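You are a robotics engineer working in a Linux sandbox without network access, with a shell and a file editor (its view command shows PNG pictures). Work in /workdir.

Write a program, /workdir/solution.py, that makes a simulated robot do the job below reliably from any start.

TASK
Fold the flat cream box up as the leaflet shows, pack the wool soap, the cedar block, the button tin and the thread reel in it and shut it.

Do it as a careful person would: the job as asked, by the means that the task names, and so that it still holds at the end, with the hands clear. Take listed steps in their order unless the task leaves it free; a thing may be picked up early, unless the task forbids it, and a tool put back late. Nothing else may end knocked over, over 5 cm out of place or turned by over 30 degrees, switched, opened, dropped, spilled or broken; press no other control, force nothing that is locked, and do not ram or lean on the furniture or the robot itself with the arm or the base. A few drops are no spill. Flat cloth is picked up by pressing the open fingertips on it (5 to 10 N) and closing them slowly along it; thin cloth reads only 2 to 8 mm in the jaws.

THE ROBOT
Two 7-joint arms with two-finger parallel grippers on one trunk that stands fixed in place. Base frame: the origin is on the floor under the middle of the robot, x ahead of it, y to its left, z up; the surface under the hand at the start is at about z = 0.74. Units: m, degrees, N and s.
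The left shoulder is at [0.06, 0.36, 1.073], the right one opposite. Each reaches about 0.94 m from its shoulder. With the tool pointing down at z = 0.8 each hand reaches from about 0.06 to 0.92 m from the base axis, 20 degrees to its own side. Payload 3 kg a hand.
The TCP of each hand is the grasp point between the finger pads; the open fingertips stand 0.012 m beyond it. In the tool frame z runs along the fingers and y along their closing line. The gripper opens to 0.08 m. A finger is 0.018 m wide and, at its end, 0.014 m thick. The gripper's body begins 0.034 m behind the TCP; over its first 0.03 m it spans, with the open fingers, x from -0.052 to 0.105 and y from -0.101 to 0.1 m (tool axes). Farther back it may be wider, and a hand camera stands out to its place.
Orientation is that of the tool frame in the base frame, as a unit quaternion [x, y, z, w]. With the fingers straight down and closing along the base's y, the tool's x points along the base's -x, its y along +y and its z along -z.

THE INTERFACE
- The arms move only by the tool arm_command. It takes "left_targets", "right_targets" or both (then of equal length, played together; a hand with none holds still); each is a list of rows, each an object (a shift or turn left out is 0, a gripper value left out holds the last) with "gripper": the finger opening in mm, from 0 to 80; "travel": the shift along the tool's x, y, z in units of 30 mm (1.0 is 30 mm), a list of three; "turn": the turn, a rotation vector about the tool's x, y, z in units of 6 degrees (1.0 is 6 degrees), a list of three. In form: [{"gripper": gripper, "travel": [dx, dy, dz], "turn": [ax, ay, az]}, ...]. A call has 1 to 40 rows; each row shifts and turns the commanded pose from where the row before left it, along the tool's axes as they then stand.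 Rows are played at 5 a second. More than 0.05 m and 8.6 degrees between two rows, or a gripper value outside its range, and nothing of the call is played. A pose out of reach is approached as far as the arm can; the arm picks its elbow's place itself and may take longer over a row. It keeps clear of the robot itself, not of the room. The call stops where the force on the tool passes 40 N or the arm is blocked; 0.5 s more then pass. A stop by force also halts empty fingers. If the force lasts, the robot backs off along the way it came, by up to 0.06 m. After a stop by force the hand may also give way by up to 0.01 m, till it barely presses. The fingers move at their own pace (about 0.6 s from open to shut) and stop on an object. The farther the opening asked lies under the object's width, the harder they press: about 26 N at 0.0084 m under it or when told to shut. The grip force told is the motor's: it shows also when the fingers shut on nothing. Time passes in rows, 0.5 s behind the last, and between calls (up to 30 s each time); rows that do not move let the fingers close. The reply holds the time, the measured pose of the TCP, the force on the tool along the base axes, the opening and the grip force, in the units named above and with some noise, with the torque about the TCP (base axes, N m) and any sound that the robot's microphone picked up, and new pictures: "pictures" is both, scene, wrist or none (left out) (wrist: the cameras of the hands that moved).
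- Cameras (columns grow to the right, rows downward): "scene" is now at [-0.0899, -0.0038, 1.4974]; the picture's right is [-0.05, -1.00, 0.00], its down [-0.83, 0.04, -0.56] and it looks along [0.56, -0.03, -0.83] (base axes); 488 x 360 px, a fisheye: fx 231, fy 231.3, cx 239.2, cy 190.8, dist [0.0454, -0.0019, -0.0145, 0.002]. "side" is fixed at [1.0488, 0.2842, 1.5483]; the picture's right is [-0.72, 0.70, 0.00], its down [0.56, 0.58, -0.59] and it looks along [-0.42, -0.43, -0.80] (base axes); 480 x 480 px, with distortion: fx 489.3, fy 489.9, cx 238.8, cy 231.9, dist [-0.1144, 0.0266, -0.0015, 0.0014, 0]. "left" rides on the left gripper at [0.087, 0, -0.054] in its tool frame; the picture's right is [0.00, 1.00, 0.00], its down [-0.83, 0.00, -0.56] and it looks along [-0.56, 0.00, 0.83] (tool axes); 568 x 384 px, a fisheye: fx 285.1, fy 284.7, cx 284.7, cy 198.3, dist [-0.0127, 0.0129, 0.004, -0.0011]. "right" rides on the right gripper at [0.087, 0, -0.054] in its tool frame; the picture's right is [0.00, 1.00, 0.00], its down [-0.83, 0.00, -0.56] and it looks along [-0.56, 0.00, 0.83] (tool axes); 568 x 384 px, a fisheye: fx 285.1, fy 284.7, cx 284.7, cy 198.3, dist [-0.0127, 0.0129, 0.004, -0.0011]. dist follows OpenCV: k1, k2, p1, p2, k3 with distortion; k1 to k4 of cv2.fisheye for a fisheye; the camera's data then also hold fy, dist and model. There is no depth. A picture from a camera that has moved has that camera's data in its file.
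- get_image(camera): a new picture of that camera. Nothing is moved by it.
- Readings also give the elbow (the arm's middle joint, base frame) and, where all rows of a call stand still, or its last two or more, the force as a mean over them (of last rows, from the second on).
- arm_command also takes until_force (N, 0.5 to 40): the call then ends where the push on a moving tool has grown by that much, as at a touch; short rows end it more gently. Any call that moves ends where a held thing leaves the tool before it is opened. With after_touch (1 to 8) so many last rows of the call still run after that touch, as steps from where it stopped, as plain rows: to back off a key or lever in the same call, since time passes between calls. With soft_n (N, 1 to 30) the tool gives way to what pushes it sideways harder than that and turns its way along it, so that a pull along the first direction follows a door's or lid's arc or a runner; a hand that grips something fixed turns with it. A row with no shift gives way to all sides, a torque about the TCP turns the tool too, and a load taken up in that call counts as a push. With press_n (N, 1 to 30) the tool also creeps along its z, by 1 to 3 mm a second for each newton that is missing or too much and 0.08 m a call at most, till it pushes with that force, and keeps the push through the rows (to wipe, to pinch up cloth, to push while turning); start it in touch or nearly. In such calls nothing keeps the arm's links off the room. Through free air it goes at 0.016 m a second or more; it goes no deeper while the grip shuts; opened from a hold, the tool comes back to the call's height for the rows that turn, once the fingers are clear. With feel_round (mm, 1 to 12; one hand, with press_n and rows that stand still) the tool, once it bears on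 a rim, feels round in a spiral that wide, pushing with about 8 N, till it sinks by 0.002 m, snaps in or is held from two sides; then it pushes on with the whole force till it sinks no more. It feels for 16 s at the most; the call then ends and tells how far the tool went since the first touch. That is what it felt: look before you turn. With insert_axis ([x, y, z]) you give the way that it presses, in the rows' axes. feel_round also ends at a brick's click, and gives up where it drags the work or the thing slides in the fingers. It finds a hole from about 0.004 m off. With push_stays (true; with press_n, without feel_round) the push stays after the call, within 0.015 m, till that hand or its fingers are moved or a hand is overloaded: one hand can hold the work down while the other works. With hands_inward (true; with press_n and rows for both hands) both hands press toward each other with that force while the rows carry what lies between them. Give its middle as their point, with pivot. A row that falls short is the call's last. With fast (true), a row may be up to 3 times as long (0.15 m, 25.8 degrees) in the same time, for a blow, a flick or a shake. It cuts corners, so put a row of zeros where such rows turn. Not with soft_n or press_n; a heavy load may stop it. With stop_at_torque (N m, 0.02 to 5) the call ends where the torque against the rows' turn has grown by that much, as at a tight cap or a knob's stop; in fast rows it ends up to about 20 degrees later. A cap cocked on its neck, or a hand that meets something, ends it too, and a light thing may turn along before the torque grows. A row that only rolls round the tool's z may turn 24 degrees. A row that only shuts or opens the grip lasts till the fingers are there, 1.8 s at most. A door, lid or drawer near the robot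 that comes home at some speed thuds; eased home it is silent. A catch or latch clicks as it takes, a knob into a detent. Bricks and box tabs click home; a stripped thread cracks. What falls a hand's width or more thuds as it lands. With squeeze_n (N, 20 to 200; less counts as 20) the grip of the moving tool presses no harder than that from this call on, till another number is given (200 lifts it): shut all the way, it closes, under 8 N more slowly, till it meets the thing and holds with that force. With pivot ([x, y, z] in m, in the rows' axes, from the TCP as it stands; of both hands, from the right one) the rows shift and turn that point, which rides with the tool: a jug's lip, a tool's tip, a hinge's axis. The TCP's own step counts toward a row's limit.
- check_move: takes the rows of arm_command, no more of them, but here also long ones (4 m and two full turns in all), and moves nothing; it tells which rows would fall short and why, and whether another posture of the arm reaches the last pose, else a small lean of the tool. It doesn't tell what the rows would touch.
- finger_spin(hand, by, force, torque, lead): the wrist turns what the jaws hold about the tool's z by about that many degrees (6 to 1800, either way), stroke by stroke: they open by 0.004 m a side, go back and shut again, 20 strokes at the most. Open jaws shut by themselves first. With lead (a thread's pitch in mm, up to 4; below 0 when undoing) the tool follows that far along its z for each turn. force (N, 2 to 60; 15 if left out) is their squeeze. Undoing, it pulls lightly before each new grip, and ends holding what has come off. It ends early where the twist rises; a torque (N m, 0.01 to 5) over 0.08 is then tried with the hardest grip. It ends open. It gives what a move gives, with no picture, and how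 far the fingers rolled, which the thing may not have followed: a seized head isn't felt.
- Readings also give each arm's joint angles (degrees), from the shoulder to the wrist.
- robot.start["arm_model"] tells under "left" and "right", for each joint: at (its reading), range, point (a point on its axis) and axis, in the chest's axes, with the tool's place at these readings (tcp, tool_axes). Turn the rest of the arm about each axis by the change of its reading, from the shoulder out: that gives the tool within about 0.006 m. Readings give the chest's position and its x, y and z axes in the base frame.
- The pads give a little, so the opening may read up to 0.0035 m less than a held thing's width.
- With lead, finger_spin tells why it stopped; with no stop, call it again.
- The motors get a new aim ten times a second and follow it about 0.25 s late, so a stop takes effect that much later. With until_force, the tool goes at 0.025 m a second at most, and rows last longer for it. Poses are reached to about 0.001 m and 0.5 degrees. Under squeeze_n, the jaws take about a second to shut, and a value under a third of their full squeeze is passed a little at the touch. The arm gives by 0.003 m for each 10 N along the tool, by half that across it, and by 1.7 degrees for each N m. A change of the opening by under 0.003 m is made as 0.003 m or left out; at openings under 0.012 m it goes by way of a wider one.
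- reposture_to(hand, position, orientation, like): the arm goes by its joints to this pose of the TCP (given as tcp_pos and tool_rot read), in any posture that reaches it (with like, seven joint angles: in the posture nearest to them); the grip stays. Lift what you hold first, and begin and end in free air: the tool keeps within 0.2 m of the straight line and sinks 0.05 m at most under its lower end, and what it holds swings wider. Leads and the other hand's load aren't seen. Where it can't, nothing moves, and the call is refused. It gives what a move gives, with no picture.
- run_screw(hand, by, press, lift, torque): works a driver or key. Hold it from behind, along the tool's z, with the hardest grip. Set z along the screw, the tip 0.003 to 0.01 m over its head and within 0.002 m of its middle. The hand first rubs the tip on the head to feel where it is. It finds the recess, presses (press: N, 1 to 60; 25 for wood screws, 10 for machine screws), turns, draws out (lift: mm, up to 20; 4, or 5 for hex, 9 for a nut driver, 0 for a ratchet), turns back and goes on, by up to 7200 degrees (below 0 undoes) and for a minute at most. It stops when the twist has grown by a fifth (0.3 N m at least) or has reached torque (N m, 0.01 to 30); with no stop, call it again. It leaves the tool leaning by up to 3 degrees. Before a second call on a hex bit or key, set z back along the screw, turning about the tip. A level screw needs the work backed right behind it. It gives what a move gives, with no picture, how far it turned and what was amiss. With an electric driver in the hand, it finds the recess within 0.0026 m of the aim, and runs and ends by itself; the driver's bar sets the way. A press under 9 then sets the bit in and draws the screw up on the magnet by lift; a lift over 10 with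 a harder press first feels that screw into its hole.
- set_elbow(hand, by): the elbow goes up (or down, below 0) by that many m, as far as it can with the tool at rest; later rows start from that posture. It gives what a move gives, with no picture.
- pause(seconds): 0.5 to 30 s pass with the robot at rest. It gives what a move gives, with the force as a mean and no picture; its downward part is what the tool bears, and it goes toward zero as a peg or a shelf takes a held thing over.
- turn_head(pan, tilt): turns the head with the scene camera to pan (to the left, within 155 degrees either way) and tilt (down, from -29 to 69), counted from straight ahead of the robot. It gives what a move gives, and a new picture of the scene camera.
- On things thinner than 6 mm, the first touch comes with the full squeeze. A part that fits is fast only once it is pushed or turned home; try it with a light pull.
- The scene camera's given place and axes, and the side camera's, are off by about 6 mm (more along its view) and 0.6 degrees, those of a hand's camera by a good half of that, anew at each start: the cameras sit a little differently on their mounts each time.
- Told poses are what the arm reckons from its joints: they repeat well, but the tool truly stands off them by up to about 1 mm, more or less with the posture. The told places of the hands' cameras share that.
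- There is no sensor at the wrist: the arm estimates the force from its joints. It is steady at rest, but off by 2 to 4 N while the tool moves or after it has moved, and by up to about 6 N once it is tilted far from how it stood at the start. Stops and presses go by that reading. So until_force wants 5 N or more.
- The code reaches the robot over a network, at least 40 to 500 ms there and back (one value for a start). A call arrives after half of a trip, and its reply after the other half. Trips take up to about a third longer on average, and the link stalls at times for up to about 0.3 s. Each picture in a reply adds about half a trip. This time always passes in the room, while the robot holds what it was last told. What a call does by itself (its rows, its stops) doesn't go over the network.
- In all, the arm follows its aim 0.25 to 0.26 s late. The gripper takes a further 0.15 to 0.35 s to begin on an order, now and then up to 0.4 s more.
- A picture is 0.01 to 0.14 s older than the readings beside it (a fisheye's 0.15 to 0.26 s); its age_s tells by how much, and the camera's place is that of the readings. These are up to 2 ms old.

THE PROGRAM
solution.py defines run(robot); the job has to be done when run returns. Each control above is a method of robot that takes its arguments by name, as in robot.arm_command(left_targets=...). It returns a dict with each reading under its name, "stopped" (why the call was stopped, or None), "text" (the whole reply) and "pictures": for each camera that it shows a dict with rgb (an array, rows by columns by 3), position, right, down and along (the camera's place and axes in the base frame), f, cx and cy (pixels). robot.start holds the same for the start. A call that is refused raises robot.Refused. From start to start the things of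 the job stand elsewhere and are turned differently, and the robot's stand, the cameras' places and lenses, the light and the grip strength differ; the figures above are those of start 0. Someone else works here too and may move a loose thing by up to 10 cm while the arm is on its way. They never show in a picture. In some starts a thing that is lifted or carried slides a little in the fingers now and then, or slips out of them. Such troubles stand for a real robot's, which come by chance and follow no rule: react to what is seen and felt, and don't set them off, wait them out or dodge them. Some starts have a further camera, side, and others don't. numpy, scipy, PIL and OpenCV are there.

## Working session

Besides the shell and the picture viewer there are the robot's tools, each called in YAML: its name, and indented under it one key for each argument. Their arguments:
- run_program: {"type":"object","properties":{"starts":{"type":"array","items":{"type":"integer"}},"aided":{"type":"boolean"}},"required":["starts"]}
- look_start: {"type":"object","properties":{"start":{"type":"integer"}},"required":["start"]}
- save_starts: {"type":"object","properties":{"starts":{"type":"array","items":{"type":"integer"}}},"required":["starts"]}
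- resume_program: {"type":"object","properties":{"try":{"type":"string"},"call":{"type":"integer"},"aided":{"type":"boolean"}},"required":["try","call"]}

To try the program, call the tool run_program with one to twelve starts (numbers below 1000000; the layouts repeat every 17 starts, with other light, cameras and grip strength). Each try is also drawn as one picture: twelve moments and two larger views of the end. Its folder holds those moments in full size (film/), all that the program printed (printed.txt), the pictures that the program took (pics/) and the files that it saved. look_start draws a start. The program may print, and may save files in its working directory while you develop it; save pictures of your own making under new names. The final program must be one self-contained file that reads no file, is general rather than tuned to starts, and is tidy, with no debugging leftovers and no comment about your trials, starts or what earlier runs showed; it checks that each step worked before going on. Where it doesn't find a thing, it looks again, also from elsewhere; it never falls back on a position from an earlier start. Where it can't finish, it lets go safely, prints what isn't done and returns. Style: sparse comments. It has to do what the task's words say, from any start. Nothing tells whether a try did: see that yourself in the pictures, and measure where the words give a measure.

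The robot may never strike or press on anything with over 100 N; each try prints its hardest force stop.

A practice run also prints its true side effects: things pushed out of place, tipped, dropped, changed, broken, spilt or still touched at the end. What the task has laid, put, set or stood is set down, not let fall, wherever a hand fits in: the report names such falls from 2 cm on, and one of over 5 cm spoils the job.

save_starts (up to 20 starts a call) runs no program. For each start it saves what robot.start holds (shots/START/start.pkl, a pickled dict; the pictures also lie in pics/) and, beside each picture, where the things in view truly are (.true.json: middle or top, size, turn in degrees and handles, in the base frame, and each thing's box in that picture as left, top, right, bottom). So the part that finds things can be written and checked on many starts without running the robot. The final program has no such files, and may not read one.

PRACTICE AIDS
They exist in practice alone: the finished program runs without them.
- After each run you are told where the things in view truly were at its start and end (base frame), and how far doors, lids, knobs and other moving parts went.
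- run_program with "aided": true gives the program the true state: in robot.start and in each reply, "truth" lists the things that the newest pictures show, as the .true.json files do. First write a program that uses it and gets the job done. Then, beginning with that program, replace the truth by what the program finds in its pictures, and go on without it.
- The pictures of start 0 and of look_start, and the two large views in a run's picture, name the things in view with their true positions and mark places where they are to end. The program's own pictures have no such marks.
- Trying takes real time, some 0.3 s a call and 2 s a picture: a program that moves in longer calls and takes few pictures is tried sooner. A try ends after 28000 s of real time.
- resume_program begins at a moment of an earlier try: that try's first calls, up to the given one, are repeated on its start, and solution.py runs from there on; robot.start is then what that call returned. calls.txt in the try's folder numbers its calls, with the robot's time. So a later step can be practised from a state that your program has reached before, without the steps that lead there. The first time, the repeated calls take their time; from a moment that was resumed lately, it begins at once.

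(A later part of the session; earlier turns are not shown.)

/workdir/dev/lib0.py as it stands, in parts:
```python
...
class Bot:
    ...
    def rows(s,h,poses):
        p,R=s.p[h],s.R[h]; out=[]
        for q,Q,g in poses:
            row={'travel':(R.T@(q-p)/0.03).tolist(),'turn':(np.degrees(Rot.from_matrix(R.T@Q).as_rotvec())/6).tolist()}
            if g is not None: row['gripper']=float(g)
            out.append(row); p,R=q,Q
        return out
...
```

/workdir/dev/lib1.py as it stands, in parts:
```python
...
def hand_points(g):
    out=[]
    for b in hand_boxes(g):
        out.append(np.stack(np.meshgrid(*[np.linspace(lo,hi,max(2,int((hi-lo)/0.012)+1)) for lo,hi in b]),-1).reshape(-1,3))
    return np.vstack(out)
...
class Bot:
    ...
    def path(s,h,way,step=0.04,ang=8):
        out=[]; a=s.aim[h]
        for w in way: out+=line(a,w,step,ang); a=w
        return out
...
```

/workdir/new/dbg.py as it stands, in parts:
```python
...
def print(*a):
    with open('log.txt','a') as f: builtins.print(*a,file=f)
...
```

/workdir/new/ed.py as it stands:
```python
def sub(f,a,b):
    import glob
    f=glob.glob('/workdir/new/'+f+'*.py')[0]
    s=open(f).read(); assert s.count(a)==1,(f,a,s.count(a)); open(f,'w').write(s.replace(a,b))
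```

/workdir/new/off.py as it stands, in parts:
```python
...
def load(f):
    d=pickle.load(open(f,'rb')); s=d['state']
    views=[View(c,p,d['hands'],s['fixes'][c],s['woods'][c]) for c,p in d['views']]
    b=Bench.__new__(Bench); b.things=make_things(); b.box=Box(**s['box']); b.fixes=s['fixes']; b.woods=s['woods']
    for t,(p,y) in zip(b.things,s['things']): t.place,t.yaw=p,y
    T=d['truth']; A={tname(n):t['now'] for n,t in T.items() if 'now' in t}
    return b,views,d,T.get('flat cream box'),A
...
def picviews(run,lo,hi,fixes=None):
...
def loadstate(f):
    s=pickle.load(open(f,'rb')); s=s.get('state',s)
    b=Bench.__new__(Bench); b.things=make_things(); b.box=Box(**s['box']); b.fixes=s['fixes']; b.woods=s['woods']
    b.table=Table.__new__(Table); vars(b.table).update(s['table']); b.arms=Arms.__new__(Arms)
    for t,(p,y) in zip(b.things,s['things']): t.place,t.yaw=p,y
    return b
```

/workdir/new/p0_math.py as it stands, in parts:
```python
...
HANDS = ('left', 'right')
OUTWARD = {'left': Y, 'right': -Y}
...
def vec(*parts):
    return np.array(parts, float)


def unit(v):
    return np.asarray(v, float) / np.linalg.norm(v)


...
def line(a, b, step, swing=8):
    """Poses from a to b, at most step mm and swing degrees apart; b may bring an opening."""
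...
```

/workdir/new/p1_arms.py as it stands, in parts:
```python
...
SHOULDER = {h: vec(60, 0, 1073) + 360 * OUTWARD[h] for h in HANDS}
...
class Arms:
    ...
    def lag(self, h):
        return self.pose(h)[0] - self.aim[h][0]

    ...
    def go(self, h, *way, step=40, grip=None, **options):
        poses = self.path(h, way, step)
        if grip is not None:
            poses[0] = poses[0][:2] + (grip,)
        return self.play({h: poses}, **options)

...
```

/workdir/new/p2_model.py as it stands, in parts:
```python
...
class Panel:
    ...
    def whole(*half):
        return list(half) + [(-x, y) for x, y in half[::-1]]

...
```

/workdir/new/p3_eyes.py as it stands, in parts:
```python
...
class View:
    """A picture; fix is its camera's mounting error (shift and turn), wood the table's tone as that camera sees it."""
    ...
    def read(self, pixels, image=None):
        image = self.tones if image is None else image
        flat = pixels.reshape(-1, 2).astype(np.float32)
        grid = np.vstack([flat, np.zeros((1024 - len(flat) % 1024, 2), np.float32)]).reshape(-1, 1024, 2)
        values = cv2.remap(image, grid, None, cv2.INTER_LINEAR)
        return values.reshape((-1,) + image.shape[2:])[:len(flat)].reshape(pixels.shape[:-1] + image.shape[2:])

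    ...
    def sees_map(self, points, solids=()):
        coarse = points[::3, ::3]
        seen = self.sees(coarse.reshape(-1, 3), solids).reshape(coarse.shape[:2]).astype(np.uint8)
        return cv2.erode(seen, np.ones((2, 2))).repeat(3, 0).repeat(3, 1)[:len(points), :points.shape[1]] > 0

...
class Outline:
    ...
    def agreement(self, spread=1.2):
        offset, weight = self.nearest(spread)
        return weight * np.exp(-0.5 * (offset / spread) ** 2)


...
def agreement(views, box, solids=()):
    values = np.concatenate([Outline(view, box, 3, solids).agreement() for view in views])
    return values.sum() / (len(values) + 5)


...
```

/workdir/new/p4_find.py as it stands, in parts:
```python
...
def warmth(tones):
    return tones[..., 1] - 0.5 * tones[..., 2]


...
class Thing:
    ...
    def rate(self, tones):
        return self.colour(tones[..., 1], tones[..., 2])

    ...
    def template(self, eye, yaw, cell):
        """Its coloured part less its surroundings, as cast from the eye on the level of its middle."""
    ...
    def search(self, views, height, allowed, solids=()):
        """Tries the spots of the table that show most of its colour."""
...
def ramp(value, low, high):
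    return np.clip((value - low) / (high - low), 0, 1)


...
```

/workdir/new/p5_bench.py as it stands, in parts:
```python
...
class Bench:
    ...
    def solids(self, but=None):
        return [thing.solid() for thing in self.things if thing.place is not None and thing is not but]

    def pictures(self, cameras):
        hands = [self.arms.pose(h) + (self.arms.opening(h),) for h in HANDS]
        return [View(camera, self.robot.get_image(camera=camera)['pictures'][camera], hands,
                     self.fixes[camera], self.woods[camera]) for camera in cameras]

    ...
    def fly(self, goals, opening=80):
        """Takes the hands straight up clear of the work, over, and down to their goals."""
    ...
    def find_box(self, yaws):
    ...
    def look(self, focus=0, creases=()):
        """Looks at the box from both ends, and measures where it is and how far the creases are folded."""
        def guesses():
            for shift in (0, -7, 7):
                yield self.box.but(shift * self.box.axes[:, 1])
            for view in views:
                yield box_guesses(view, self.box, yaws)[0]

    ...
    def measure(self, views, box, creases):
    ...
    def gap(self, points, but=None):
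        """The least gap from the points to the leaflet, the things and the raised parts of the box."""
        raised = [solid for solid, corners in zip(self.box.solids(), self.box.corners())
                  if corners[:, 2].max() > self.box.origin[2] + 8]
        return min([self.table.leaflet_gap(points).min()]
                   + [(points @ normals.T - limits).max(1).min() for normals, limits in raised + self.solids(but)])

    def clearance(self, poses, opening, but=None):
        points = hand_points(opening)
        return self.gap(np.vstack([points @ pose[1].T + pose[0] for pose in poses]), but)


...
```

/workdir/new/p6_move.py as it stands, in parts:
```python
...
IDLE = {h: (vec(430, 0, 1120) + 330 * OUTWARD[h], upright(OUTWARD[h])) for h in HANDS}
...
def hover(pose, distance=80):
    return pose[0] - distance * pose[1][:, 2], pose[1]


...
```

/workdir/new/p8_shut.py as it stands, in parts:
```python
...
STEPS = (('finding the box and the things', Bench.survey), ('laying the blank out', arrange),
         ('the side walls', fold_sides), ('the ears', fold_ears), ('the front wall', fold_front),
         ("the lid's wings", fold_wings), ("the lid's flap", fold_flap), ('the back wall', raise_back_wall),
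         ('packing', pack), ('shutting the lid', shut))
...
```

```bash
cd /workdir/runs; python3 - <<'E'
from PIL import Image
import glob
fs=[glob.glob(p) for p in ('100_start18/pics/272_*.png','100_start20/pics/291_*.png','100_start20/pics/308_*.png','100_start22/pics/292_*.png','100_start22/pics/309_*.png','100_start23/pics/304_*.png')]
print(fs)
W=Image.new('RGB',(3*360,2*300))
for k,f in enumerate(fs):
    if f: W.paste(Image.open(f[0]).crop((194,90,374,240)).resize((360,300),Image.LANCZOS),(360*(k%3),300*(k//3)))
W.save('/tmp/s.png')
E
```

```text
[[], ['100_start20/pics/291_left.png'], [], [], [], []]
```

View /tmp/s.png

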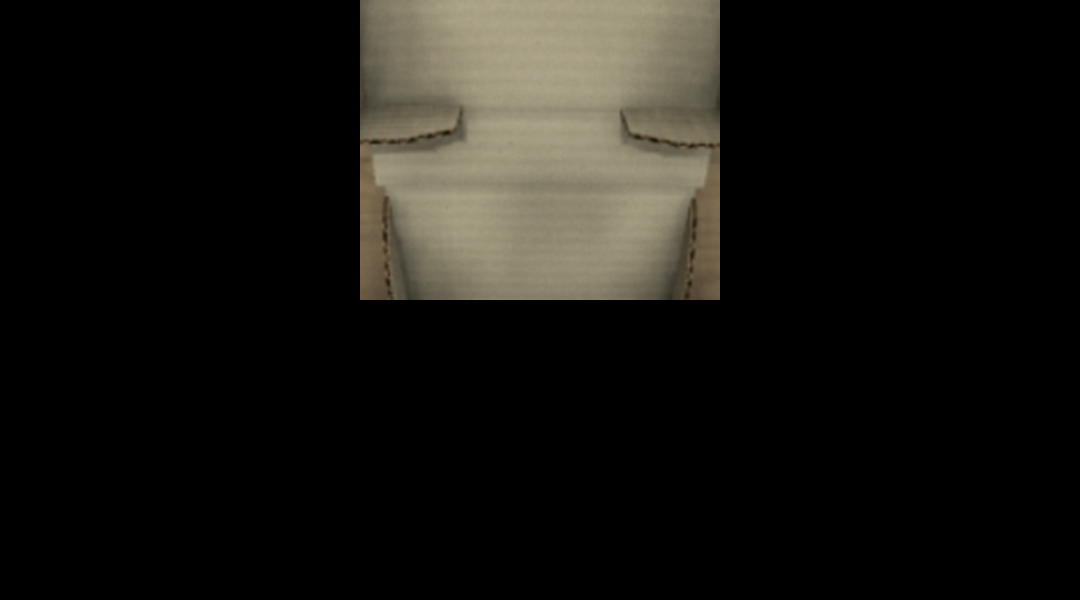

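```bash
cd /workdir/runs; for r in 099_start38 100_start20 100_start22 100_start23; do echo $r $(grep "fly<look" $r/trace.txt | grep "g80.*g80" | awk '{print $1 substr($NF,2)}' | tr '\n' ' '); done; ls 100_start20/pics | grep png | tail -42 | tr '\n' ' '; cat 100_start20/pics/291_left.json | cut -c1-600; sed -n 326,328p 100_start23/calls.txt; ls 100_start23 | grep -v pkl
```

```text
099_start38 64-349 65-255 72-283 73-290 80-283 81-290 84-310 103-311 140-311 160-320 163-329 177-331 191-340 199-340
100_start20 36-373 37-336 44-338 45-336 52-325 53-325 60-327 61-327 64-313 83-312 102-311 120-325 140-325 143-317 157-315 192-322 195-358 210-395 229-414 248-421 267-438 270-408 286-378 293-240 294-385 310-233 311-389 327-231 328-386 344-353 345-388 361-228 362-391 378-225 379-394 403-376
100_start22 36-350 37-321 44-323 45-323 52-324 53-325 60-326 61-325 64-309 80-311 94-310 113-310 131-323 151-323 154-311 168-310 198-317 201-362 220-391 239-398 258-409 261-378 277-353 294-263 295-357 311-254 312-365 328-240 329-376 345-231 346-381 362-226 363-381 379-226 380-379 404-359
100_start23 50-356 51-316 58-317 59-317 66-320 67-320 74-322 75-322 82-322 83-322 86-305 105-306 124-306 142-316 162-319 165-307 179-307 210-312 213-358 232-384 251-391 270-405 273-377 289-353 306-265 307-356 323-236 324-387 329-184 334-384 339-188 344-184 349-385 354-187 359-185 364-384 380-228 381-381 397-227 398-377 422-359
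193_right.png 230_left.png 231_right.png 233_left.png 234_right.png 249_left.png 250_right.png 270_left.png 271_right.png 291_left.png 292_right.png 311_left.png 312_right.png 314_left.png 315_right.png 332_left.png 333_right.png 336_left.png 340_left.png 341_right.png 343_left.png 354_left.png 358_left.png 359_right.png 361_left.png 372_left.png 376_left.png 377_right.png 379_right.png 390_right.png 394_left.png 395_right.png 397_left.png 407_left.png 412_left.png 413_right.png 415_left.png 425_left.png 429_left.png 430_right.png 455_left.png 456_right.png {"position": [0.5693, 0.0431, 0.9797], "right": [0.9999, 0.0108, 0.0036], "down": [0.0068, -0.8258, 0.5638], "along": [0.009, -0.5639, -0.8259], "f": 285.1, "cx": 284.7, "cy": 198.3, "fy": 284.7, "dist": [-0.0127, 0.0129, 0.004, -0.0011], "model": "fisheye", "age_s": 0.165}
326 581.1 s get_image
327 584.9 s arm_command
328 585.7 s arm_command
calls.txt
film
film.png
log.txt
pics
printed.txt
solution.py
trace.txt
```

```bash
cd /workdir/new; python3 - <<'E'
from ed import sub
sub('p6',"vec(430, 0, 1120) + 330 * OUTWARD[h]","vec(600, 0, 1100) + 350 * OUTWARD[h]")
E
cat > extra.py <<'E'
STAGES=[s for _,s in STEPS]
def exp(b):
    a=b.arms
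    def p(t): print(t,1000*vec(*a.reply['right_elbow']),a.reply['right_joint angles'],'L',1000*vec(*a.reply['left_elbow']))
    L={h:a.aim[h] for h in HANDS}
    p('start')
    for k in range(2):
        for q in line(L['right'],IDLE['right'],80): a.go('right',q); p(' go')
        b.fly(L); p('look')
        a.reply=b.robot.set_elbow(hand='right',by=0.03); p('set'); print(a.reply['text'][:150].split('\n')[0], a.lag('right'))
STAGES.append(exp)
E
cp ../runs/100_start23/state_291.pkl ../runs/100_start23/state_326.pkl; ./bld 100_start23 326 exp exp; cd ../runs;  python3 - <<'E'
from PIL import Image
import glob,os
fs=[]
for r in ('100_start18','100_start20','100_start22'):
    P=sorted(glob.glob(r+'/pics/*.png')); n=[int(os.path.basename(p)[:3]) for p in P]
    fs+=[p for p,k in zip(P,n) if k>270 and k-1 not in n and k+1 not in n][:4]
print(fs)
W=Image.new('RGB',(4*300,3*270))
for k,f in enumerate(fs):
    W.paste(Image.open(f).crop((184,90,384,270)).resize((300,270),Image.LANCZOS),(300*(k%4),270*(k//4)))
W.save('/tmp/s.png')
E
```

```text
['100_start18/pics/315_right.png', '100_start18/pics/334_right.png', '100_start18/pics/357_right.png', '100_start18/pics/367_right.png', '100_start20/pics/336_left.png', '100_start20/pics/343_left.png', '100_start20/pics/354_left.png', '100_start20/pics/361_left.png', '100_start22/pics/325_left.png', '100_start22/pics/336_left.png', '100_start22/pics/343_left.png', '100_start22/pics/353_left.png']
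```

View /tmp/s.png

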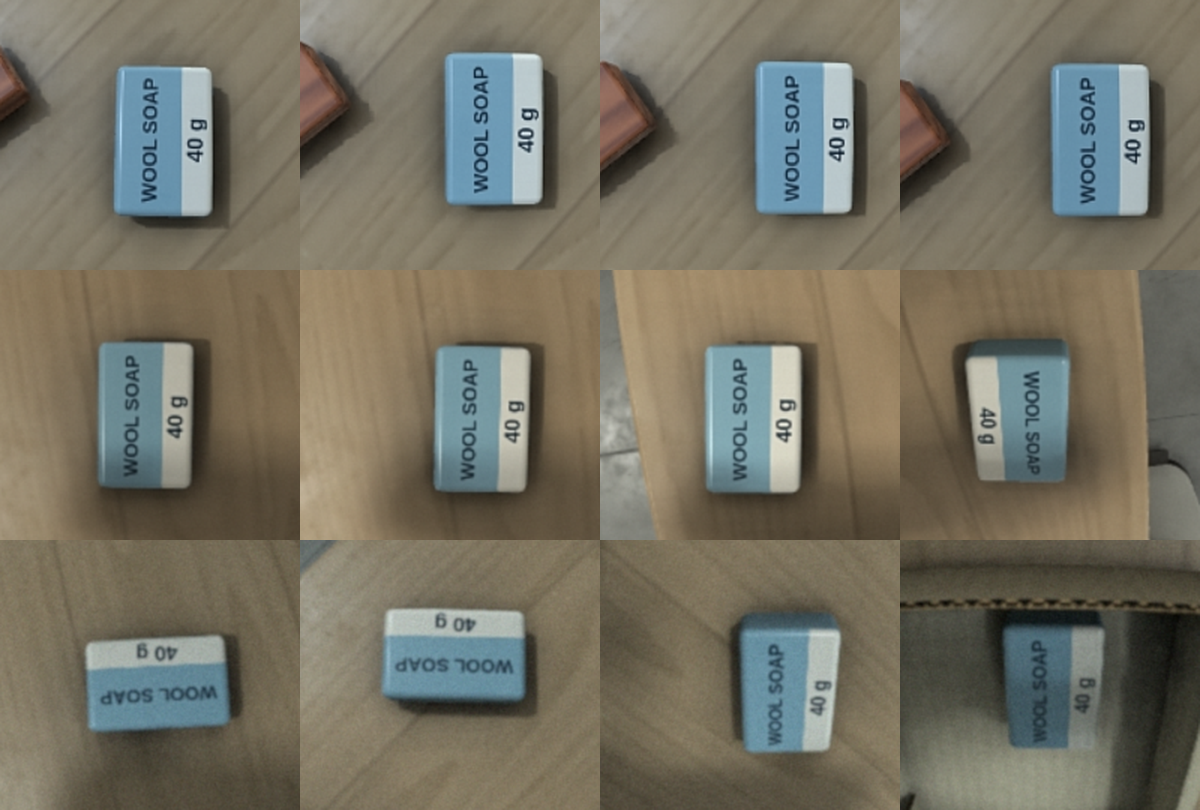

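resume_program:
  try: "100_start23"
  call: 326

```text
start 23: the program ran to its end; ended at 598 s after 13 calls; force stops 0; side effects: none; picture: runs/101_start23/film.png
truly, at the start (base frame, m): flat cream box middle [0.642, 0.014, 0.741], turned 157.0 degrees; wool soap middle [0.834, 0.102, 0.749], turned 171.0 degrees; flat cream box inside top [0.641, 0.012, 0.743], turned 157.0 degrees; cedar block middle [0.825, -0.099, 0.749], turned 134.0 degrees; button tin middle [0.393, 0.032, 0.749], turned 109.0 degrees; thread reel middle [0.484, 0.082, 0.75], turned 93.0 degrees; flat cream box lid flap middle [0.547, -0.211, 0.741], turned to 0.0 degrees (shut 90.0, open 0.0); box leaflet middle [0.616, -0.43, 0.873], turned -165.0 degrees; flat cream box lid middle [0.577, -0.14, 0.741], turned to -0.0 degrees (shut 90.0, open 0.0); flat cream box left lid wing middle [0.66, -0.178, 0.741], turned to 0.0 degrees (shut 90.0, open 0.0); flat cream box right front ear middle [0.583, 0.133, 0.741], turned to -0.0 degrees (shut 90.0, open 0.0); flat cream box right lid wing middle [0.492, -0.107, 0.741], turned to 0.0 degrees (shut 90.0, open 0.0); flat cream box back wall middle [0.609, -0.066, 0.741], turned to -0.0 degrees (shut 90.0, open 0.0); flat cream box left back ear middle [0.702, -0.104, 0.741], turned to 0.0 degrees (shut 90.0, open 0.0); flat cream box inner wall middle [0.693, 0.135, 0.741], turned to 0.0 degrees (shut 90.0, open 0.0); flat cream box wall top middle [0.685, 0.114, 0.741], turned to -0.0 degrees (shut 90.0, open 0.0)
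truly, at the end (base frame, m): flat cream box middle [0.582, 0.053, 0.741], turned 179.0 degrees; wool soap middle [0.545, 0.061, 0.752], turned 179.0 degrees; flat cream box inside top [0.582, 0.051, 0.743], turned 179.0 degrees; cedar block middle [0.617, 0.065, 0.752], turned -2.0 degrees; button tin middle [0.381, 0.03, 0.749], turned 109.0 degrees; thread reel middle [0.384, 0.1, 0.75], turned 93.0 degrees; flat cream box lid flap middle [0.577, -0.134, 0.866], turned to 44.2 degrees (shut 90.0, open 0.0); flat cream box lid middle [0.578, -0.088, 0.809], turned to 2.3 degrees (shut 90.0, open 0.0); flat cream box right lid wing middle [0.502, -0.079, 0.821], turned to 95.4 degrees (shut 90.0, open 0.0); flat cream box left lid wing middle [0.653, -0.083, 0.821], turned to 96.5 degrees (shut 90.0, open 0.0); flat cream box wall top middle [0.583, 0.116, 0.781], turned to 80.5 degrees (shut 90.0, open 0.0); flat cream box inner wall middle [0.583, 0.113, 0.762], turned to 98.3 degrees (shut 90.0, open 0.0); flat cream box front wall middle [0.583, 0.12, 0.761], turned to 89.3 degrees (shut 90.0, open 0.0); flat cream box right front ear middle [0.526, 0.118, 0.762], turned to 89.5 degrees (shut 90.0, open 0.0); flat cream box left front ear middle [0.641, 0.115, 0.762], turned to 89.5 degrees (shut 90.0, open 0.0); flat cream box back wall middle [0.579, -0.029, 0.754], turned to 40.5 degrees (shut 90.0, open 0.0)
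truly, parts that move: flat cream box lid flap turns from 90 (shut) to 0 (open) degrees: 0 at the start, 0 to 93.7 on the way, 44.2 at the end; flat cream box lid turns from 90 (shut) to 0 (open) degrees: -0 at the start, -0.1 to 12.9 on the way, 2.3 at the end; flat cream box left lid wing turns from 90 (shut) to 0 (open) degrees: 0 at the start, 0 to 161.7 on the way, 96.5 at the end; flat cream box right front ear turns from 90 (shut) to 0 (open) degrees: -0 at the start, -44.8 to 162.4 on the way, 89.5 at the end; flat cream box right lid wing turns from 90 (shut) to 0 (open) degrees: 0 at the start, 0 to 159.9 on the way, 95.4 at the end; flat cream box back wall turns from 90 (shut) to 0 (open) degrees: -0 at the start, -0.1 to 40.6 on the way, 40.5 at the end; flat cream box left back ear turns from 90 (shut) to 0 (open) degrees: 0 at the start, -28.4 to 155 on the way, 88.4 at the end; flat cream box inner wall turns from 90 (shut) to 0 (open) degrees: 0 at the start, 0 to 107.6 on the way, 98.3 at the end
```

```bash
cd /workdir/new; ./lg
```

```text
=== runs/101_start23
start [ 260.9 -387.2 1329.2] [-28.1, 29.1, 59.7, 117.1, -32.2, 52.0, -38.9] L [ 213.9  314.8 1357.9]
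 go [ 217.2 -399.8 1357. ] [-42.4, 20.9, 67.2, 120.8, -24.1, 53.2, -50.5] L [ 213.9  314.8 1357.9]
 go [ 174.9 -398.1 1376. ] [-59.7, 13.4, 77.3, 122.1, -15.7, 55.8, -63.1] L [ 213.9  314.8 1357.9]
 go [ 148.  -402.  1384.8] [-82.8, 10.6, 93.7, 120.5, -12.1, 60.7, -72.9] L [ 213.9  314.8 1357.9]
 go [ 137.  -439.  1380.1] [-92.9, 16.2, 99.5, 115.9, -16.9, 68.0, -76.8] L [ 213.9  314.8 1357.9]
look [ 258.9 -384.  1331. ] [-27.7, 28.5, 59.1, 117.3, -31.4, 51.5, -39.6] L [ 213.9  314.8 1357.9]
set [ 217.  -306.3 1354. ] [9.7, 16.3, 18.8, 118.6, -7.0, 46.1, -55.8] L [ 213.9  314.8 1357.9]
clock: 590.6 [0.3 0.1 0.1]
 go [ 185.9 -325.1 1372. ] [4.4, 9.2, 17.6, 121.4, -3.5, 50.0, -65.0] L [ 213.9  314.8 1357.9]
 go [ 157.9 -338.  1384. ] [0.2, 3.4, 14.9, 122.4, -0.8, 54.5, -74.0] L [ 213.9  314.8 1357.9]
 go [ 138.9 -348.  1390.1] [-3.4, -0.5, 11.4, 120.7, 0.3, 59.8, -81.7] L [ 213.   314.9 1358.1]
 go [ 129.9 -357.  1392.1] [-6.7, -2.2, 7.6, 116.6, 0.6, 65.6, -89.4] L [ 214.   314.9 1357.9]
look [ 217.9 -306.  1353.8] [9.9, 16.6, 18.7, 118.1, -7.3, 46.7, -55.9] L [ 213.   315.1 1358.1]
   NOTE 339 right hand out of reach, approached as far as the arm can: row 1
set [ 217.9 -306.  1353.8] [9.9, 16.5, 18.7, 118.1, -7.2, 46.7, -55.9] L [ 213.   315.1 1358.1]
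clock: 597.9 [ 0.  -0.2  0.2]
## exp call 339 t 597.9
23:02:22
```

```bash
cd /workdir/new; echo 'STAGES=[s for _,s in STEPS]' > extra.py; grep -n "IDLE =" p6_move.py; grep -n "clearance(" p?_*.py | cut -c1-170; grep -c "raise_elbows\|wrist_of" p?_*.py | tr '\n' ' '
```

```text
3:IDLE = {h: (vec(600, 0, 1100) + 350 * OUTWARD[h], upright(OUTWARD[h])) for h in HANDS}
p5_bench.py:109:            if leeway(goals) > 0 and self.clearance(goals.values(), 80) > 15:
p5_bench.py:153:    def clearance(self, poses, opening, but=None):
p6_move.py:45:                    and bench.clearance(rows[::2], grasp.width, thing) > 6):
p6_move.py:58:        room = bench.clearance([start], grasp.opening, thing) if cost < np.inf else 0
p6_move.py:59:        if room > 2 and bench.clearance([hover(start, 40), hover(start), up(hover(start), 60)], 80, thing) > 2:
p6_move.py:77:                 if cost < np.inf and bench.clearance([grasp.pose(goal, yaw)], 0 if cameras else grasp.opening, thing) > 2)
p0_math.py:0 p1_arms.py:0 p2_model.py:0 p3_eyes.py:0 p4_find.py:0 p5_bench.py:0 p6_move.py:0 p7_fold.py:0 p8_shut.py:0 
```

```bash
cd /workdir/new; python3 - <<'E'
from ed import sub
sub('p1','''def leeway(poses):
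    """How much room the arms have at these poses: short of their reach, and clear of each other."""
    wrists = {h: pose[0] - 207 * pose[1][:, 2] for h, pose in poses.items()}
    room = []
    for h, pose in poses.items():
        arm, along = SHOULDER[h] - wrists[h], pose[1][:, 2]
        room.append(712 - np.linalg.norm(arm - 88 * unit(arm - arm @ along * along)))
        for other in set(poses) - {h}:
            apart = (wrists[other] - wrists[h])[:2]
            room.append(np.linalg.norm(apart - np.clip(apart @ arm[:2] / (arm[:2] @ arm[:2]), 0, 1) * arm[:2]) - 160)
    return min(room)
''','''def wrist_of(h, pose):
    """The top of the hand's axis, and the wrist joint beside it."""
    along = pose[1][:, 2]
    top = pose[0] - 207 * along
    arm = SHOULDER[h] - top
    return top, top + 88 * unit(arm - arm @ along * along)


def forearm_points(h, pose):
    """Points on the underside of the wrist and the forearm."""
    top, wrist = wrist_of(h, pose)
    back = unit(SHOULDER[h] - wrist)
    return [middle + aside * unit(np.cross(back, Z)) - 60 * Z for aside in (-85, -40, 0, 40, 85)
            for middle in [top] + [wrist + s * (back + 0.25 * Z) for s in (-40, 0, 45, 90, 140)]]


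def leeway(poses):
    """How much room the arms have at these poses: short of their reach, and clear of each other."""
    wrists = {h: wrist_of(h, pose) for h, pose in poses.items()}
    room = []
    for h, (top, wrist) in wrists.items():
        room.append(712 - np.linalg.norm(SHOULDER[h] - wrist))
        for other in set(poses) - {h}:
            arm, apart = (SHOULDER[h] - top)[:2], (wrists[other][0] - top)[:2]
            room.append(np.linalg.norm(apart - np.clip(apart @ arm / (arm @ arm), 0, 1) * arm) - 160)
    return min(room)
''')
sub('p5',"self.clearance(goals.values(), 80) > 15","min(self.clearance(h, [goals[h]], 80) for h in HANDS) > 15")
sub('p5',"""    def clearance(self, poses, opening, but=None):
        points = hand_points(opening)
        return self.gap(np.vstack([points @ pose[1].T + pose[0] for pose in poses]), but)
""","""    def clearance(self, h, poses, opening, but=None):
        hand = hand_points(opening)
        return self.gap(np.vstack([hand @ pose[1].T + pose[0] for pose in poses] + [forearm_points(h, pose) for pose in poses]), but)
""")
sub('p6',"bench.clearance(rows[::2]","bench.clearance(grasp.hand, rows[::2]")
sub('p6',"bench.clearance([start]","bench.clearance(h, [start]")
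sub('p6',"bench.clearance([hover(start, 40)","bench.clearance(h, [hover(start, 40)")
sub('p6',"""        clear = ((grasp, yaw) for cost, grasp, yaw in sorted(options, key=lambda option: option[0])
                 if cost < np.inf and bench.clearance([grasp""","""        clear = ((grasp, yaw) for cost, grasp, yaw in sorted(options, key=lambda option: option[0]) if cost < np.inf
                 and bench.clearance(grasp.hand, [grasp""")
sub('p1',"""    def jacobian(self, h):""",'''    def raise_elbows(self):
        """An elbow that has drifted to the side would swing wide in the next long move."""
        for h in HANDS:
            if abs(self.reply[h + '_joint angles'][2]) > 35:
                self.reply = self.robot.set_elbow(hand=h, by=0.05)

    def jacobian(self, h):''')
sub('p5',"""        for attempt in range(2):
            if attempt:
                self.find_box(yaws)
""","""        for least in (0.55, 0.42):
""")
sub('p5',"""            views = self.pictures(HANDS)
            for guess in guesses():
                box = self.measure(views, guess, dict(creases))
                if agreement(views, box, self.solids()) > 0.55:
                    self.box, self.focus = box, focus
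                    return views
        raise""","""            self.arms.raise_elbows()
            views, best, box = self.pictures(HANDS), 0, None
            for guess in guesses():
                fit = self.measure(views, guess, dict(creases))
                best, box = max((best, box), (agreement(views, fit, self.solids()), fit), key=lambda pair: pair[0])
                if best > 0.58:
                    break
            if best > least:
                self.box, self.focus = box, focus
                return views
            self.find_box(yaws, 0.42)
        raise""")
sub('p5',"def find_box(self, yaws):","def find_box(self, yaws, least=0.55):")
sub('p5',"if agreement([view], box) > 0.55:","if agreement([view], box) > least:")
sub('p8',"views = bench.look(40)","views = bench.look(40, {'back wall': (27, 54)})")
sub('p4','''        """Its coloured part less its surroundings, as cast from the eye on the level of its middle."""''','''        """Its coloured part less its surroundings, and its plain part, as cast from the eye on the level of its middle."""''')
sub('p4',"""        return (coloured / (coloured.sum() + 1) - around / around.sum()).astype(np.float32), coloured.sum() * cell ** 2
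""","""        parts = coloured / (coloured.sum() + 1) - around / around.sum(), (whole - coloured) / whole.sum()
        return np.float32(parts), coloured.sum() * cell ** 2
""")
sub('p4',"""            rating = np.maximum(self.rate(tones - view.wood), glare / 2) - 0.5
            rating *= view.sees_map(points, solids)
            templates = [self.template(view.eye - near, yaw, cell) for yaw in yaws]
            scores.append([cv2.matchTemplate(rating.astype(np.float32), t, cv2.TM_CCORR) for t, _ in templates])
""","""            seen = view.sees_map(points, solids)
            rating = np.float32((np.maximum(self.rate(tones - view.wood), glare / 2) - 0.5) * seen)
            pale = np.float32(ramp(-warmth(tones - view.wood), 0.04, 0.16) * seen * (not self.round))
            templates = [self.template(view.eye - near, yaw, cell) for yaw in yaws]
            scores.append([cv2.matchTemplate(rating, parts[0], cv2.TM_CCORR) for parts, _ in templates])
            hints.append([cv2.matchTemplate(pale, parts[1], cv2.TM_CCORR) for parts, _ in templates])
""")
sub('p4',"scores, weights = [], []","scores, hints, weights = [], [], []")
sub('p4',"np.tensordot(weights, scores, 1)","np.tensordot(weights, scores + 0.6 * np.array(hints), 1)")
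E
cat > o7.py <<'E'
exec(open('off.py').read())
import json
from PIL import Image
for r,st,L in (('100_start18',270,[('315_right',839,-43),('357_right',839,-43),('367_right',717,152)]),('100_start20',288,[('336_left',826,-3),('343_left',826,-3),('354_left',738,62)]),('100_start22',279,[('325_left',883,84),('336_left',766,120),('353_left',549,62)])):
    b=loadstate(f'../runs/{r}/state_{st}.pkl'); t=b.things[0]
    for n,x,y in L:
        f=f'../runs/{r}/pics/{n}.'; p=json.load(open(f+'json')); p['rgb']=np.array(Image.open(f+'png').convert('RGB')); c=n[4:]
        v=View(c,p,[],b.fixes[c],b.woods[c]); pl,yaw,q=t.fit([v],vec(x+10,y-10,740),110,b.box.solids() if n!='367_right' else []); print(r,n,pl[:2]-(x,y),yaw,round(q,2))
for r in ('100_start18','100_start20','100_start22','100_start23','099_start38','099_start19'):
    b=loadstate(f'../runs/{r}/state_22.pkl'); views,_=picviews(r,1,7,b.fixes); views=views[-3:]
    for v in views: v.wood[:]=b.woods[v.camera]
    print(r,[v.camera for v in views],b.things[0].search(views,740,b.table.top),b.things[0].place)
E
python3 o7.py; (timeout 500 python3 o4.py ../runs/099_start38/state_325.pkl 0 100 > /tmp/a.txt &  timeout 500 python3 o4.py ../runs/100_start18/state_270.pkl 1 100 > /tmp/b.txt; wait); cat /tmp/a.txt /tmp/b.txt
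```

```text
100_start18 315_right [-1. -1.] 43 0.92
100_start18 357_right [11.  7.] 41 0.91
100_start18 367_right [113.  86.] 301 0.09
100_start20 336_left [ 1. -1.] 351 0.93
100_start20 343_left [0. 0.] 351 0.93
100_start20 354_left [ -2. -11.] 351 0.9
100_start22 325_left [-1.  2.] 79 0.92
100_start22 336_left [-1.  1.] 133 0.92
100_start22 353_left [  0. -12.] -4 0.78
100_start18 ['scene', 'left', 'right'] (array([838., -43., 740.]), np.int64(43), np.float32(0.8361447)) [834. -45. 740.]
100_start20 ['scene', 'left', 'right'] (array([824.,  -5., 740.]), np.int64(351), np.float32(0.7965482)) [824.  -6. 740.]
100_start22 ['scene', 'left', 'right'] (array([881.,  85., 740.]), np.int64(75), np.float32(0.8008866)) [881.  86. 740.]
100_start23 ['scene', 'left', 'right'] (array([833., 105., 740.]), np.int64(171), np.float32(0.7187302)) [832. 105. 740.]
099_start38 ['scene', 'left', 'right'] (array([ 791., -117.,  740.]), np.int64(120), np.float32(0.78969926)) [ 791. -115.  740.]
099_start19 ['scene', 'left', 'right'] (array([ 777., -117.,  740.]), np.int64(242), np.float32(0.6578621)) [ 775. -117.  740.]
cedar block [909.3 177.6] [287.3 152.6] 106 869 gap 142 foot 495 there is no way to move the cedar block []
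cedar block [912.9 179. ] [290.8 154.1] 122 872 gap 140 foot 497 there is no way to move the cedar block []
2 69 5.3066933155059814
0 67 1.852173089981079
```

```bash
cd /workdir/new; sed -i "s/else: cur.append(l.replace('heard: ','')\[:130\])/elif 'held thing' in l and l.startswith('STOP'): cur.append('H'+l.split()[1])\n        elif ': stopped in row' not in l: cur.append(l.replace('heard: ','').replace('the force on the tool passed its limit at','').split('(the read')[0][:130])/" sm; ./bld
```

```text
(no output)
```

run_program:
  starts: [35,24,25,27]
  aided: true

```text
start 35: the program ran to its end; ended at 632 s after 316 calls; force stops 0; side effects: none; picture: runs/102_start35/film.png
truly, at the start (base frame, m): flat cream box middle [0.626, -0.014, 0.741], turned -172.0 degrees; wool soap middle [0.839, -0.043, 0.749], turned 42.0 degrees; flat cream box inside top [0.627, -0.015, 0.743], turned -172.0 degrees; cedar block middle [0.793, 0.032, 0.749], turned -13.0 degrees; button tin middle [0.42, 0.098, 0.749], turned 77.0 degrees; thread reel middle [0.426, -0.133, 0.75], turned 128.0 degrees; flat cream box lid flap middle [0.659, -0.255, 0.741], turned to 0.0 degrees (shut 90.0, open 0.0); flat cream box lid middle [0.649, -0.18, 0.741], turned to -0.0 degrees (shut 90.0, open 0.0); flat cream box right lid wing middle [0.559, -0.194, 0.741], turned to 0.0 degrees (shut 90.0, open 0.0); box leaflet middle [0.614, -0.45, 0.873], turned -171.0 degrees; flat cream box left lid wing middle [0.74, -0.17, 0.741], turned to 0.0 degrees (shut 90.0, open 0.0); flat cream box back wall middle [0.638, -0.099, 0.741], turned to -0.0 degrees (shut 90.0, open 0.0); flat cream box right back ear middle [0.538, -0.112, 0.741], turned to 0.0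 degrees (shut 90.0, open 0.0); flat cream box left back ear middle [0.738, -0.085, 0.741], turned to 0.0 degrees (shut 90.0, open 0.0); flat cream box inner wall middle [0.609, 0.117, 0.741], turned to 0.0 degrees (shut 90.0, open 0.0); flat cream box wall top middle [0.612, 0.094, 0.741], turned to -0.0 degrees (shut 90.0, open 0.0)
truly, at the end (base frame, m): flat cream box middle [0.578, 0.055, 0.741], turned -179.0 degrees; wool soap middle [0.744, 0.125, 0.749], turned 13.0 degrees; flat cream box inside top [0.578, 0.053, 0.743], turned -179.0 degrees; cedar block middle [0.793, 0.032, 0.749], turned -13.0 degrees; button tin middle [0.38, 0.096, 0.749], turned 77.0 degrees; thread reel middle [0.384, -0.132, 0.75], turned 128.0 degrees; flat cream box left front ear middle [0.635, 0.119, 0.762], turned to 89.5 degrees (shut 90.0, open 0.0); flat cream box left side middle [0.66, 0.056, 0.761], turned to 88.3 degrees (shut 90.0, open 0.0); flat cream box wall top middle [0.577, 0.118, 0.781], turned to 80.3 degrees (shut 90.0, open 0.0); flat cream box inner wall middle [0.577, 0.114, 0.762], turned to 98.5 degrees (shut 90.0, open 0.0); flat cream box front wall middle [0.577, 0.121, 0.761], turned to 89.3 degrees (shut 90.0, open 0.0); flat cream box left back ear middle [0.639, -0.008, 0.761], turned to 88.7 degrees (shut 90.0, open 0.0); flat cream box left lid wing middle [0.655, -0.082, 0.817], turned to 96.2 degrees (shut 90.0, open 0.0); flat cream box right front ear middle [0.52, 0.117, 0.761], turned to 89.5 degrees (shut 90.0, open 0.0); flat cream box back wall middle [0.579, -0.027, 0.754], turned to 38.0 degrees (shut 90.0, open 0.0); flat cream box lid middle [0.58, -0.09, 0.805], turned to 1.5 degrees (shut 90.0, open 0.0)
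truly, parts that move: flat cream box lid flap turns from 90 (shut) to 0 (open) degrees: 0 at the start, 0 to 97 on the way, 44 at the end; flat cream box lid turns from 90 (shut) to 0 (open) degrees: -0 at the start, -0 to 11.8 on the way, 1.5 at the end; flat cream box right lid wing turns from 90 (shut) to 0 (open) degrees: 0 at the start, 0 to 157.9 on the way, 94.3 at the end; flat cream box left lid wing turns from 90 (shut) to 0 (open) degrees: 0 at the start, 0 to 161.1 on the way, 96.2 at the end; flat cream box back wall turns from 90 (shut) to 0 (open) degrees: -0 at the start, -0.1 to 41.8 on the way, 38 at the end; flat cream box right back ear turns from 90 (shut) to 0 (open) degrees: 0 at the start, -48.2 to 155.1 on the way, 89 at the end; flat cream box left back ear turns from 90 (shut) to 0 (open) degrees: 0 at the start, -27.9 to 155.3 on the way, 88.7 at the end; flat cream box inner wall turns from 90 (shut) to 0 (open) degrees: 0 at the start, 0 to 101.7 on the way, 98.5 at the end

start 24: the program ran to its end; ended at 520 s after 281 calls; force stops 0; side effects: care box flap is still touched; picture: runs/102_start24/film.png
truly, at the start (base frame, m): flat cream box middle [0.593, 0.107, 0.741], turned -180.0 degrees; wool soap middle [0.833, -0.011, 0.749], turned 116.0 degrees; flat cream box inside top [0.593, 0.106, 0.743], turned -180.0 degrees; cedar block middle [0.814, 0.106, 0.749], turned -40.0 degrees; button tin middle [0.41, 0.187, 0.749], turned -52.0 degrees; thread reel middle [0.399, -0.024, 0.75], turned 178.0 degrees; flat cream box inner wall middle [0.591, 0.239, 0.741], turned to -0.0 degrees (shut 90.0, open 0.0); flat cream box wall top middle [0.592, 0.216, 0.741], turned to -0.0 degrees (shut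 90.0, open 0.0); flat cream box right lid wing middle [0.503, -0.063, 0.741], turned to 0.0 degrees (shut 90.0, open 0.0); flat cream box lid flap middle [0.595, -0.137, 0.741], turned to 0.0 degrees (shut 90.0, open 0.0); flat cream box right front ear middle [0.491, 0.194, 0.741], turned to 0.0 degrees (shut 90.0, open 0.0); flat cream box front wall middle [0.592, 0.194, 0.741], turned to -0.0 degrees (shut 90.0, open 0.0); box leaflet middle [0.584, -0.37, 0.873], turned -174.0 degrees; flat cream box lid middle [0.594, -0.06, 0.741], turned to -0.0 degrees (shut 90.0, open 0.0); flat cream box right back ear middle [0.492, 0.021, 0.741], turned to 0.0 degrees (shut 90.0, open 0.0); flat cream box left front ear middle [0.693, 0.196, 0.741], turned to 0.0 degrees (shut 90.0, open 0.0)
truly, at the end (base frame, m): flat cream box middle [0.577, 0.18, 0.754], turned -179.0 degrees; wool soap middle [0.833, -0.011, 0.749], turned 116.0 degrees; flat cream box inside top [0.578, 0.178, 0.755], turned -179.0 degrees; cedar block middle [0.814, 0.106, 0.749], turned -40.0 degrees; button tin middle [0.38, 0.184, 0.749], turned -52.0 degrees; thread reel middle [0.384, -0.024, 0.75], turned 178.0 degrees; flat cream box lid flap middle [0.579, 0.037, 0.918], turned to 57.5 degrees (shut 90.0, open 0.0); flat cream box wall top middle [0.577, 0.249, 0.781], turned to 81.3 degrees (shut 90.0, open 0.0); flat cream box inner wall middle [0.577, 0.242, 0.763], turned to 97.5 degrees (shut 90.0, open 0.0); flat cream box front wall middle [0.577, 0.249, 0.761], turned to 89.3 degrees (shut 90.0, open 0.0); flat cream box lid middle [0.579, 0.06, 0.851], turned to 5.9 degrees (shut 90.0, open 0.0); flat cream box back wall middle [0.578, 0.103, 0.782], turned to 43.5 degrees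 (shut 90.0, open 0.0); flat cream box left side middle [0.66, 0.184, 0.773], turned to 88.3 degrees (shut 90.0, open 0.0); flat cream box left back ear middle [0.638, 0.121, 0.785], turned to 87.8 degrees (shut 90.0, open 0.0); flat cream box right side middle [0.496, 0.183, 0.773], turned to 90.4 degrees (shut 90.0, open 0.0); flat cream box right back ear middle [0.519, 0.12, 0.784], turned to 88.0 degrees (shut 90.0, open 0.0)
truly, parts that move: flat cream box inner wall turns from 90 (shut) to 0 (open) degrees: -0 at the start, -0 to 99.3 on the way, 97.5 at the end; flat cream box wall top turns from 90 (shut) to 0 (open) degrees: -0 at the start, -0 to 98.7 on the way, 81.3 at the end; flat cream box right lid wing turns from 90 (shut) to 0 (open) degrees: 0 at the start, 0 to 157.6 on the way, 94 at the end; flat cream box lid flap turns from 90 (shut) to 0 (open) degrees: 0 at the start, 0 to 95 on the way, 57.5 at the end; flat cream box right front ear turns from 90 (shut) to 0 (open) degrees: 0 at the start, -51.7 to 158.1 on the way, 89.5 at the end; flat cream box front wall turns from 90 (shut) to 0 (open) degrees: -0 at the start, -0 to 90.8 on the way, 89.3 at the end; flat cream box lid turns from 90 (shut) to 0 (open) degrees: -0 at the start, -0 to 13.8 on the way, 5.9 at the end; flat cream box right back ear turns from 90 (shut) to 0 (open) degrees: 0 at the start, -51.7 to 154.7 on the way, 88 at the end

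start 25: the program ran to its end; ended at 472 s after 251 calls; force stops 0; side effects: care box flap is still touched; picture: runs/102_start25/film.png
truly, at the start (base frame, m): flat cream box middle [0.553, 0.043, 0.741], turned -178.0 degrees; wool soap middle [0.828, -0.059, 0.749], turned -1.0 degrees; flat cream box inside top [0.553, 0.041, 0.743], turned -178.0 degrees; cedar block middle [0.793, -0.144, 0.749], turned 5.0 degrees; button tin middle [0.335, 0.14, 0.749], turned 158.0 degrees; thread reel middle [0.363, -0.063, 0.75], turned -16.0 degrees; flat cream box inner wall middle [0.547, 0.175, 0.741], turned to 0.0 degrees (shut 90.0, open 0.0); flat cream box wall top middle [0.548, 0.152, 0.741], turned to -0.0 degrees (shut 90.0, open 0.0); flat cream box left front ear middle [0.65, 0.134, 0.741], turned to -0.0 degrees (shut 90.0, open 0.0); flat cream box front wall middle [0.549, 0.129, 0.741], turned to -0.0 degrees (shut 90.0, open 0.0); box leaflet middle [0.549, -0.414, 0.873], turned -173.0 degrees; flat cream box lid flap middle [0.563, -0.201, 0.741], turned to 0.0 degrees (shut 90.0, open 0.0); flat cream box left lid wing middle [0.651, -0.123, 0.741], turned to 0.0 degrees (shut 90.0, open 0.0); flat cream box lid middle [0.56, -0.124, 0.741], turned to 0.0 degrees (shut 90.0, open 0.0); flat cream box right front ear middle [0.448, 0.126, 0.741], turned to -0.0 degrees (shut 90.0, open 0.0); flat cream box left side middle [0.654, 0.047, 0.741], turned to 0.0 degrees (shut 90.0, open 0.0)
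truly, at the end (base frame, m): flat cream box middle [0.572, 0.135, 0.754], turned -179.0 degrees; wool soap middle [0.828, -0.059, 0.749], turned -1.0 degrees; flat cream box inside top [0.572, 0.133, 0.756], turned -179.0 degrees; cedar block middle [0.793, -0.144, 0.749], turned 5.0 degrees; button tin middle [0.335, 0.14, 0.749], turned 158.0 degrees; thread reel middle [0.363, -0.063, 0.75], turned -16.0 degrees; flat cream box lid flap middle [0.575, -0.007, 0.919], turned to 57.3 degrees (shut 90.0, open 0.0); flat cream box wall top middle [0.571, 0.205, 0.781], turned to 80.3 degrees (shut 90.0, open 0.0); flat cream box inner wall middle [0.571, 0.197, 0.763], turned to 98.5 degrees (shut 90.0, open 0.0); flat cream box front wall middle [0.571, 0.204, 0.761], turned to 89.3 degrees (shut 90.0, open 0.0); flat cream box lid middle [0.575, 0.016, 0.852], turned to 5.9 degrees (shut 90.0, open 0.0); flat cream box back wall middle [0.574, 0.058, 0.783], turned to 43.5 degrees (shut 90.0, open 0.0); flat cream box right side middle [0.49, 0.137, 0.774], turned to 88.7 degrees (shut 90.0, open 0.0); flat cream box left side middle [0.654, 0.14, 0.773], turned to 88.3 degrees (shut 90.0, open 0.0); flat cream box right back ear middle [0.514, 0.074, 0.786], turned to 87.5 degrees (shut 90.0, open 0.0); flat cream box left back ear middle [0.633, 0.077, 0.786], turned to 87.5 degrees (shut 90.0, open 0.0)
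truly, parts that move: flat cream box inner wall turns from 90 (shut) to 0 (open) degrees: 0 at the start, -0.8 to 106.2 on the way, 98.5 at the end; flat cream box wall top turns from 90 (shut) to 0 (open) degrees: -0 at the start, -0.2 to 98.6 on the way, 80.3 at the end; flat cream box left front ear turns from 90 (shut) to 0 (open) degrees: -0 at the start, -27.9 to 157.7 on the way, 89.5 at the end; flat cream box front wall turns from 90 (shut) to 0 (open) degrees: -0 at the start, -0 to 90.8 on the way, 89.3 at the end; flat cream box lid flap turns from 90 (shut) to 0 (open) degrees: 0 at the start, 0 to 98.1 on the way, 57.3 at the end; flat cream box left lid wing turns from 90 (shut) to 0 (open) degrees: 0 at the start, 0 to 167.6 on the way, 100.2 at the end; flat cream box lid turns from 90 (shut) to 0 (open) degrees: 0 at the start, 0 to 13.4 on the way, 5.9 at the end; flat cream box right front ear turns from 90 (shut) to 0 (open) degrees: -0 at the start, -41.1 to 157.9 on the way, 89.5 at the end

start 27: the program ran to its end; ended at 561 s after 306 calls; force stops 2, the hardest at 40 N; side effects: care box flap is still touched; picture: runs/102_start27/film.png
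truly, at the start (base frame, m): flat cream box middle [0.627, -0.09, 0.741], turned 164.0 degrees; wool soap middle [0.857, -0.115, 0.749], turned 164.0 degrees; flat cream box inside top [0.626, -0.092, 0.743], turned 164.0 degrees; cedar block middle [0.802, 0.028, 0.749], turned 41.0 degrees; button tin middle [0.401, -0.046, 0.749], turned 71.0 degrees; thread reel middle [0.447, -0.124, 0.75], turned -50.0 degrees; flat cream box lid flap middle [0.56, -0.325, 0.741], turned to 0.0 degrees (shut 90.0, open 0.0); flat cream box left lid wing middle [0.668, -0.278, 0.741], turned to 0.0 degrees (shut 90.0, open 0.0); flat cream box lid middle [0.581, -0.251, 0.741], turned to -0.0 degrees (shut 90.0, open 0.0); box leaflet middle [0.654, -0.546, 0.873], turned -171.0 degrees; flat cream box left back ear middle [0.7, -0.2, 0.741], turned to 0.0 degrees (shut 90.0, open 0.0); flat cream box back wall middle [0.603, -0.173, 0.741], turned to -0.0 degrees (shut 90.0, open 0.0); flat cream box right lid wing middle [0.492, -0.228, 0.741], turned to 0.0 degrees (shut 90.0, open 0.0); flat cream box inner wall middle [0.663, 0.036, 0.741], turned to 0.0 degrees (shut 90.0, open 0.0); flat cream box right back ear middle [0.506, -0.145, 0.741], turned to 0.0 degrees (shut 90.0, open 0.0); flat cream box wall top middle [0.657, 0.015, 0.741], turned to -0.0 degrees (shut 90.0, open 0.0)
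truly, at the end (base frame, m): flat cream box middle [0.578, 0.087, 0.746], turned -180.0 degrees; wool soap middle [0.857, -0.115, 0.749], turned 164.0 degrees; flat cream box inside top [0.578, 0.086, 0.748], turned -180.0 degrees; cedar block middle [0.802, 0.028, 0.749], turned 41.0 degrees; button tin middle [0.38, -0.048, 0.749], turned 64.0 degrees; thread reel middle [0.383, -0.125, 0.75], turned -50.0 degrees; flat cream box lid flap middle [0.579, -0.053, 0.918], turned to 61.3 degrees (shut 90.0, open 0.0); flat cream box back wall middle [0.579, 0.013, 0.783], turned to 37.7 degrees (shut 90.0, open 0.0); flat cream box left back ear middle [0.638, 0.033, 0.785], turned to 88.1 degrees (shut 90.0, open 0.0); flat cream box lid middle [0.579, -0.029, 0.852], turned to 4.1 degrees (shut 90.0, open 0.0); flat cream box right back ear middle [0.519, 0.032, 0.784], turned to 88.4 degrees (shut 90.0, open 0.0); flat cream box wall top middle [0.578, 0.16, 0.765], turned to 80.4 degrees (shut 90.0, open 0.0); flat cream box inner wall middle [0.578, 0.151, 0.748], turned to 98.4 degrees (shut 90.0, open 0.0); flat cream box left side middle [0.66, 0.094, 0.765], turned to 88.3 degrees (shut 90.0, open 0.0); flat cream box right side middle [0.497, 0.093, 0.765], turned to 89.2 degrees (shut 90.0, open 0.0); flat cream box front wall middle [0.578, 0.157, 0.745], turned to 89.3 degrees (shut 90.0, open 0.0)
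truly, parts that move: flat cream box lid flap turns from 90 (shut) to 0 (open) degrees: 0 at the start, 0 to 95.4 on the way, 61.3 at the end; flat cream box left lid wing turns from 90 (shut) to 0 (open) degrees: 0 at the start, 0 to 164.2 on the way, 98.1 at the end; flat cream box lid turns from 90 (shut) to 0 (open) degrees: -0 at the start, -0 to 13.2 on the way, 4.1 at the end; flat cream box left back ear turns from 90 (shut) to 0 (open) degrees: 0 at the start, -27.9 to 153.8 on the way, 88.1 at the end; flat cream box back wall turns from 90 (shut) to 0 (open) degrees: -0 at the start, -0.1 to 37.7 on the way, 37.7 at the end; flat cream box right lid wing turns from 90 (shut) to 0 (open) degrees: 0 at the start, 0 to 159 on the way, 94.9 at the end; flat cream box inner wall turns from 90 (shut) to 0 (open) degrees: 0 at the start, 0 to 101.5 on the way, 98.4 at the end; flat cream box right back ear turns from 90 (shut) to 0 (open) degrees: 0 at the start, -43.8 to 155.2 on the way, 88.4 at the end
```

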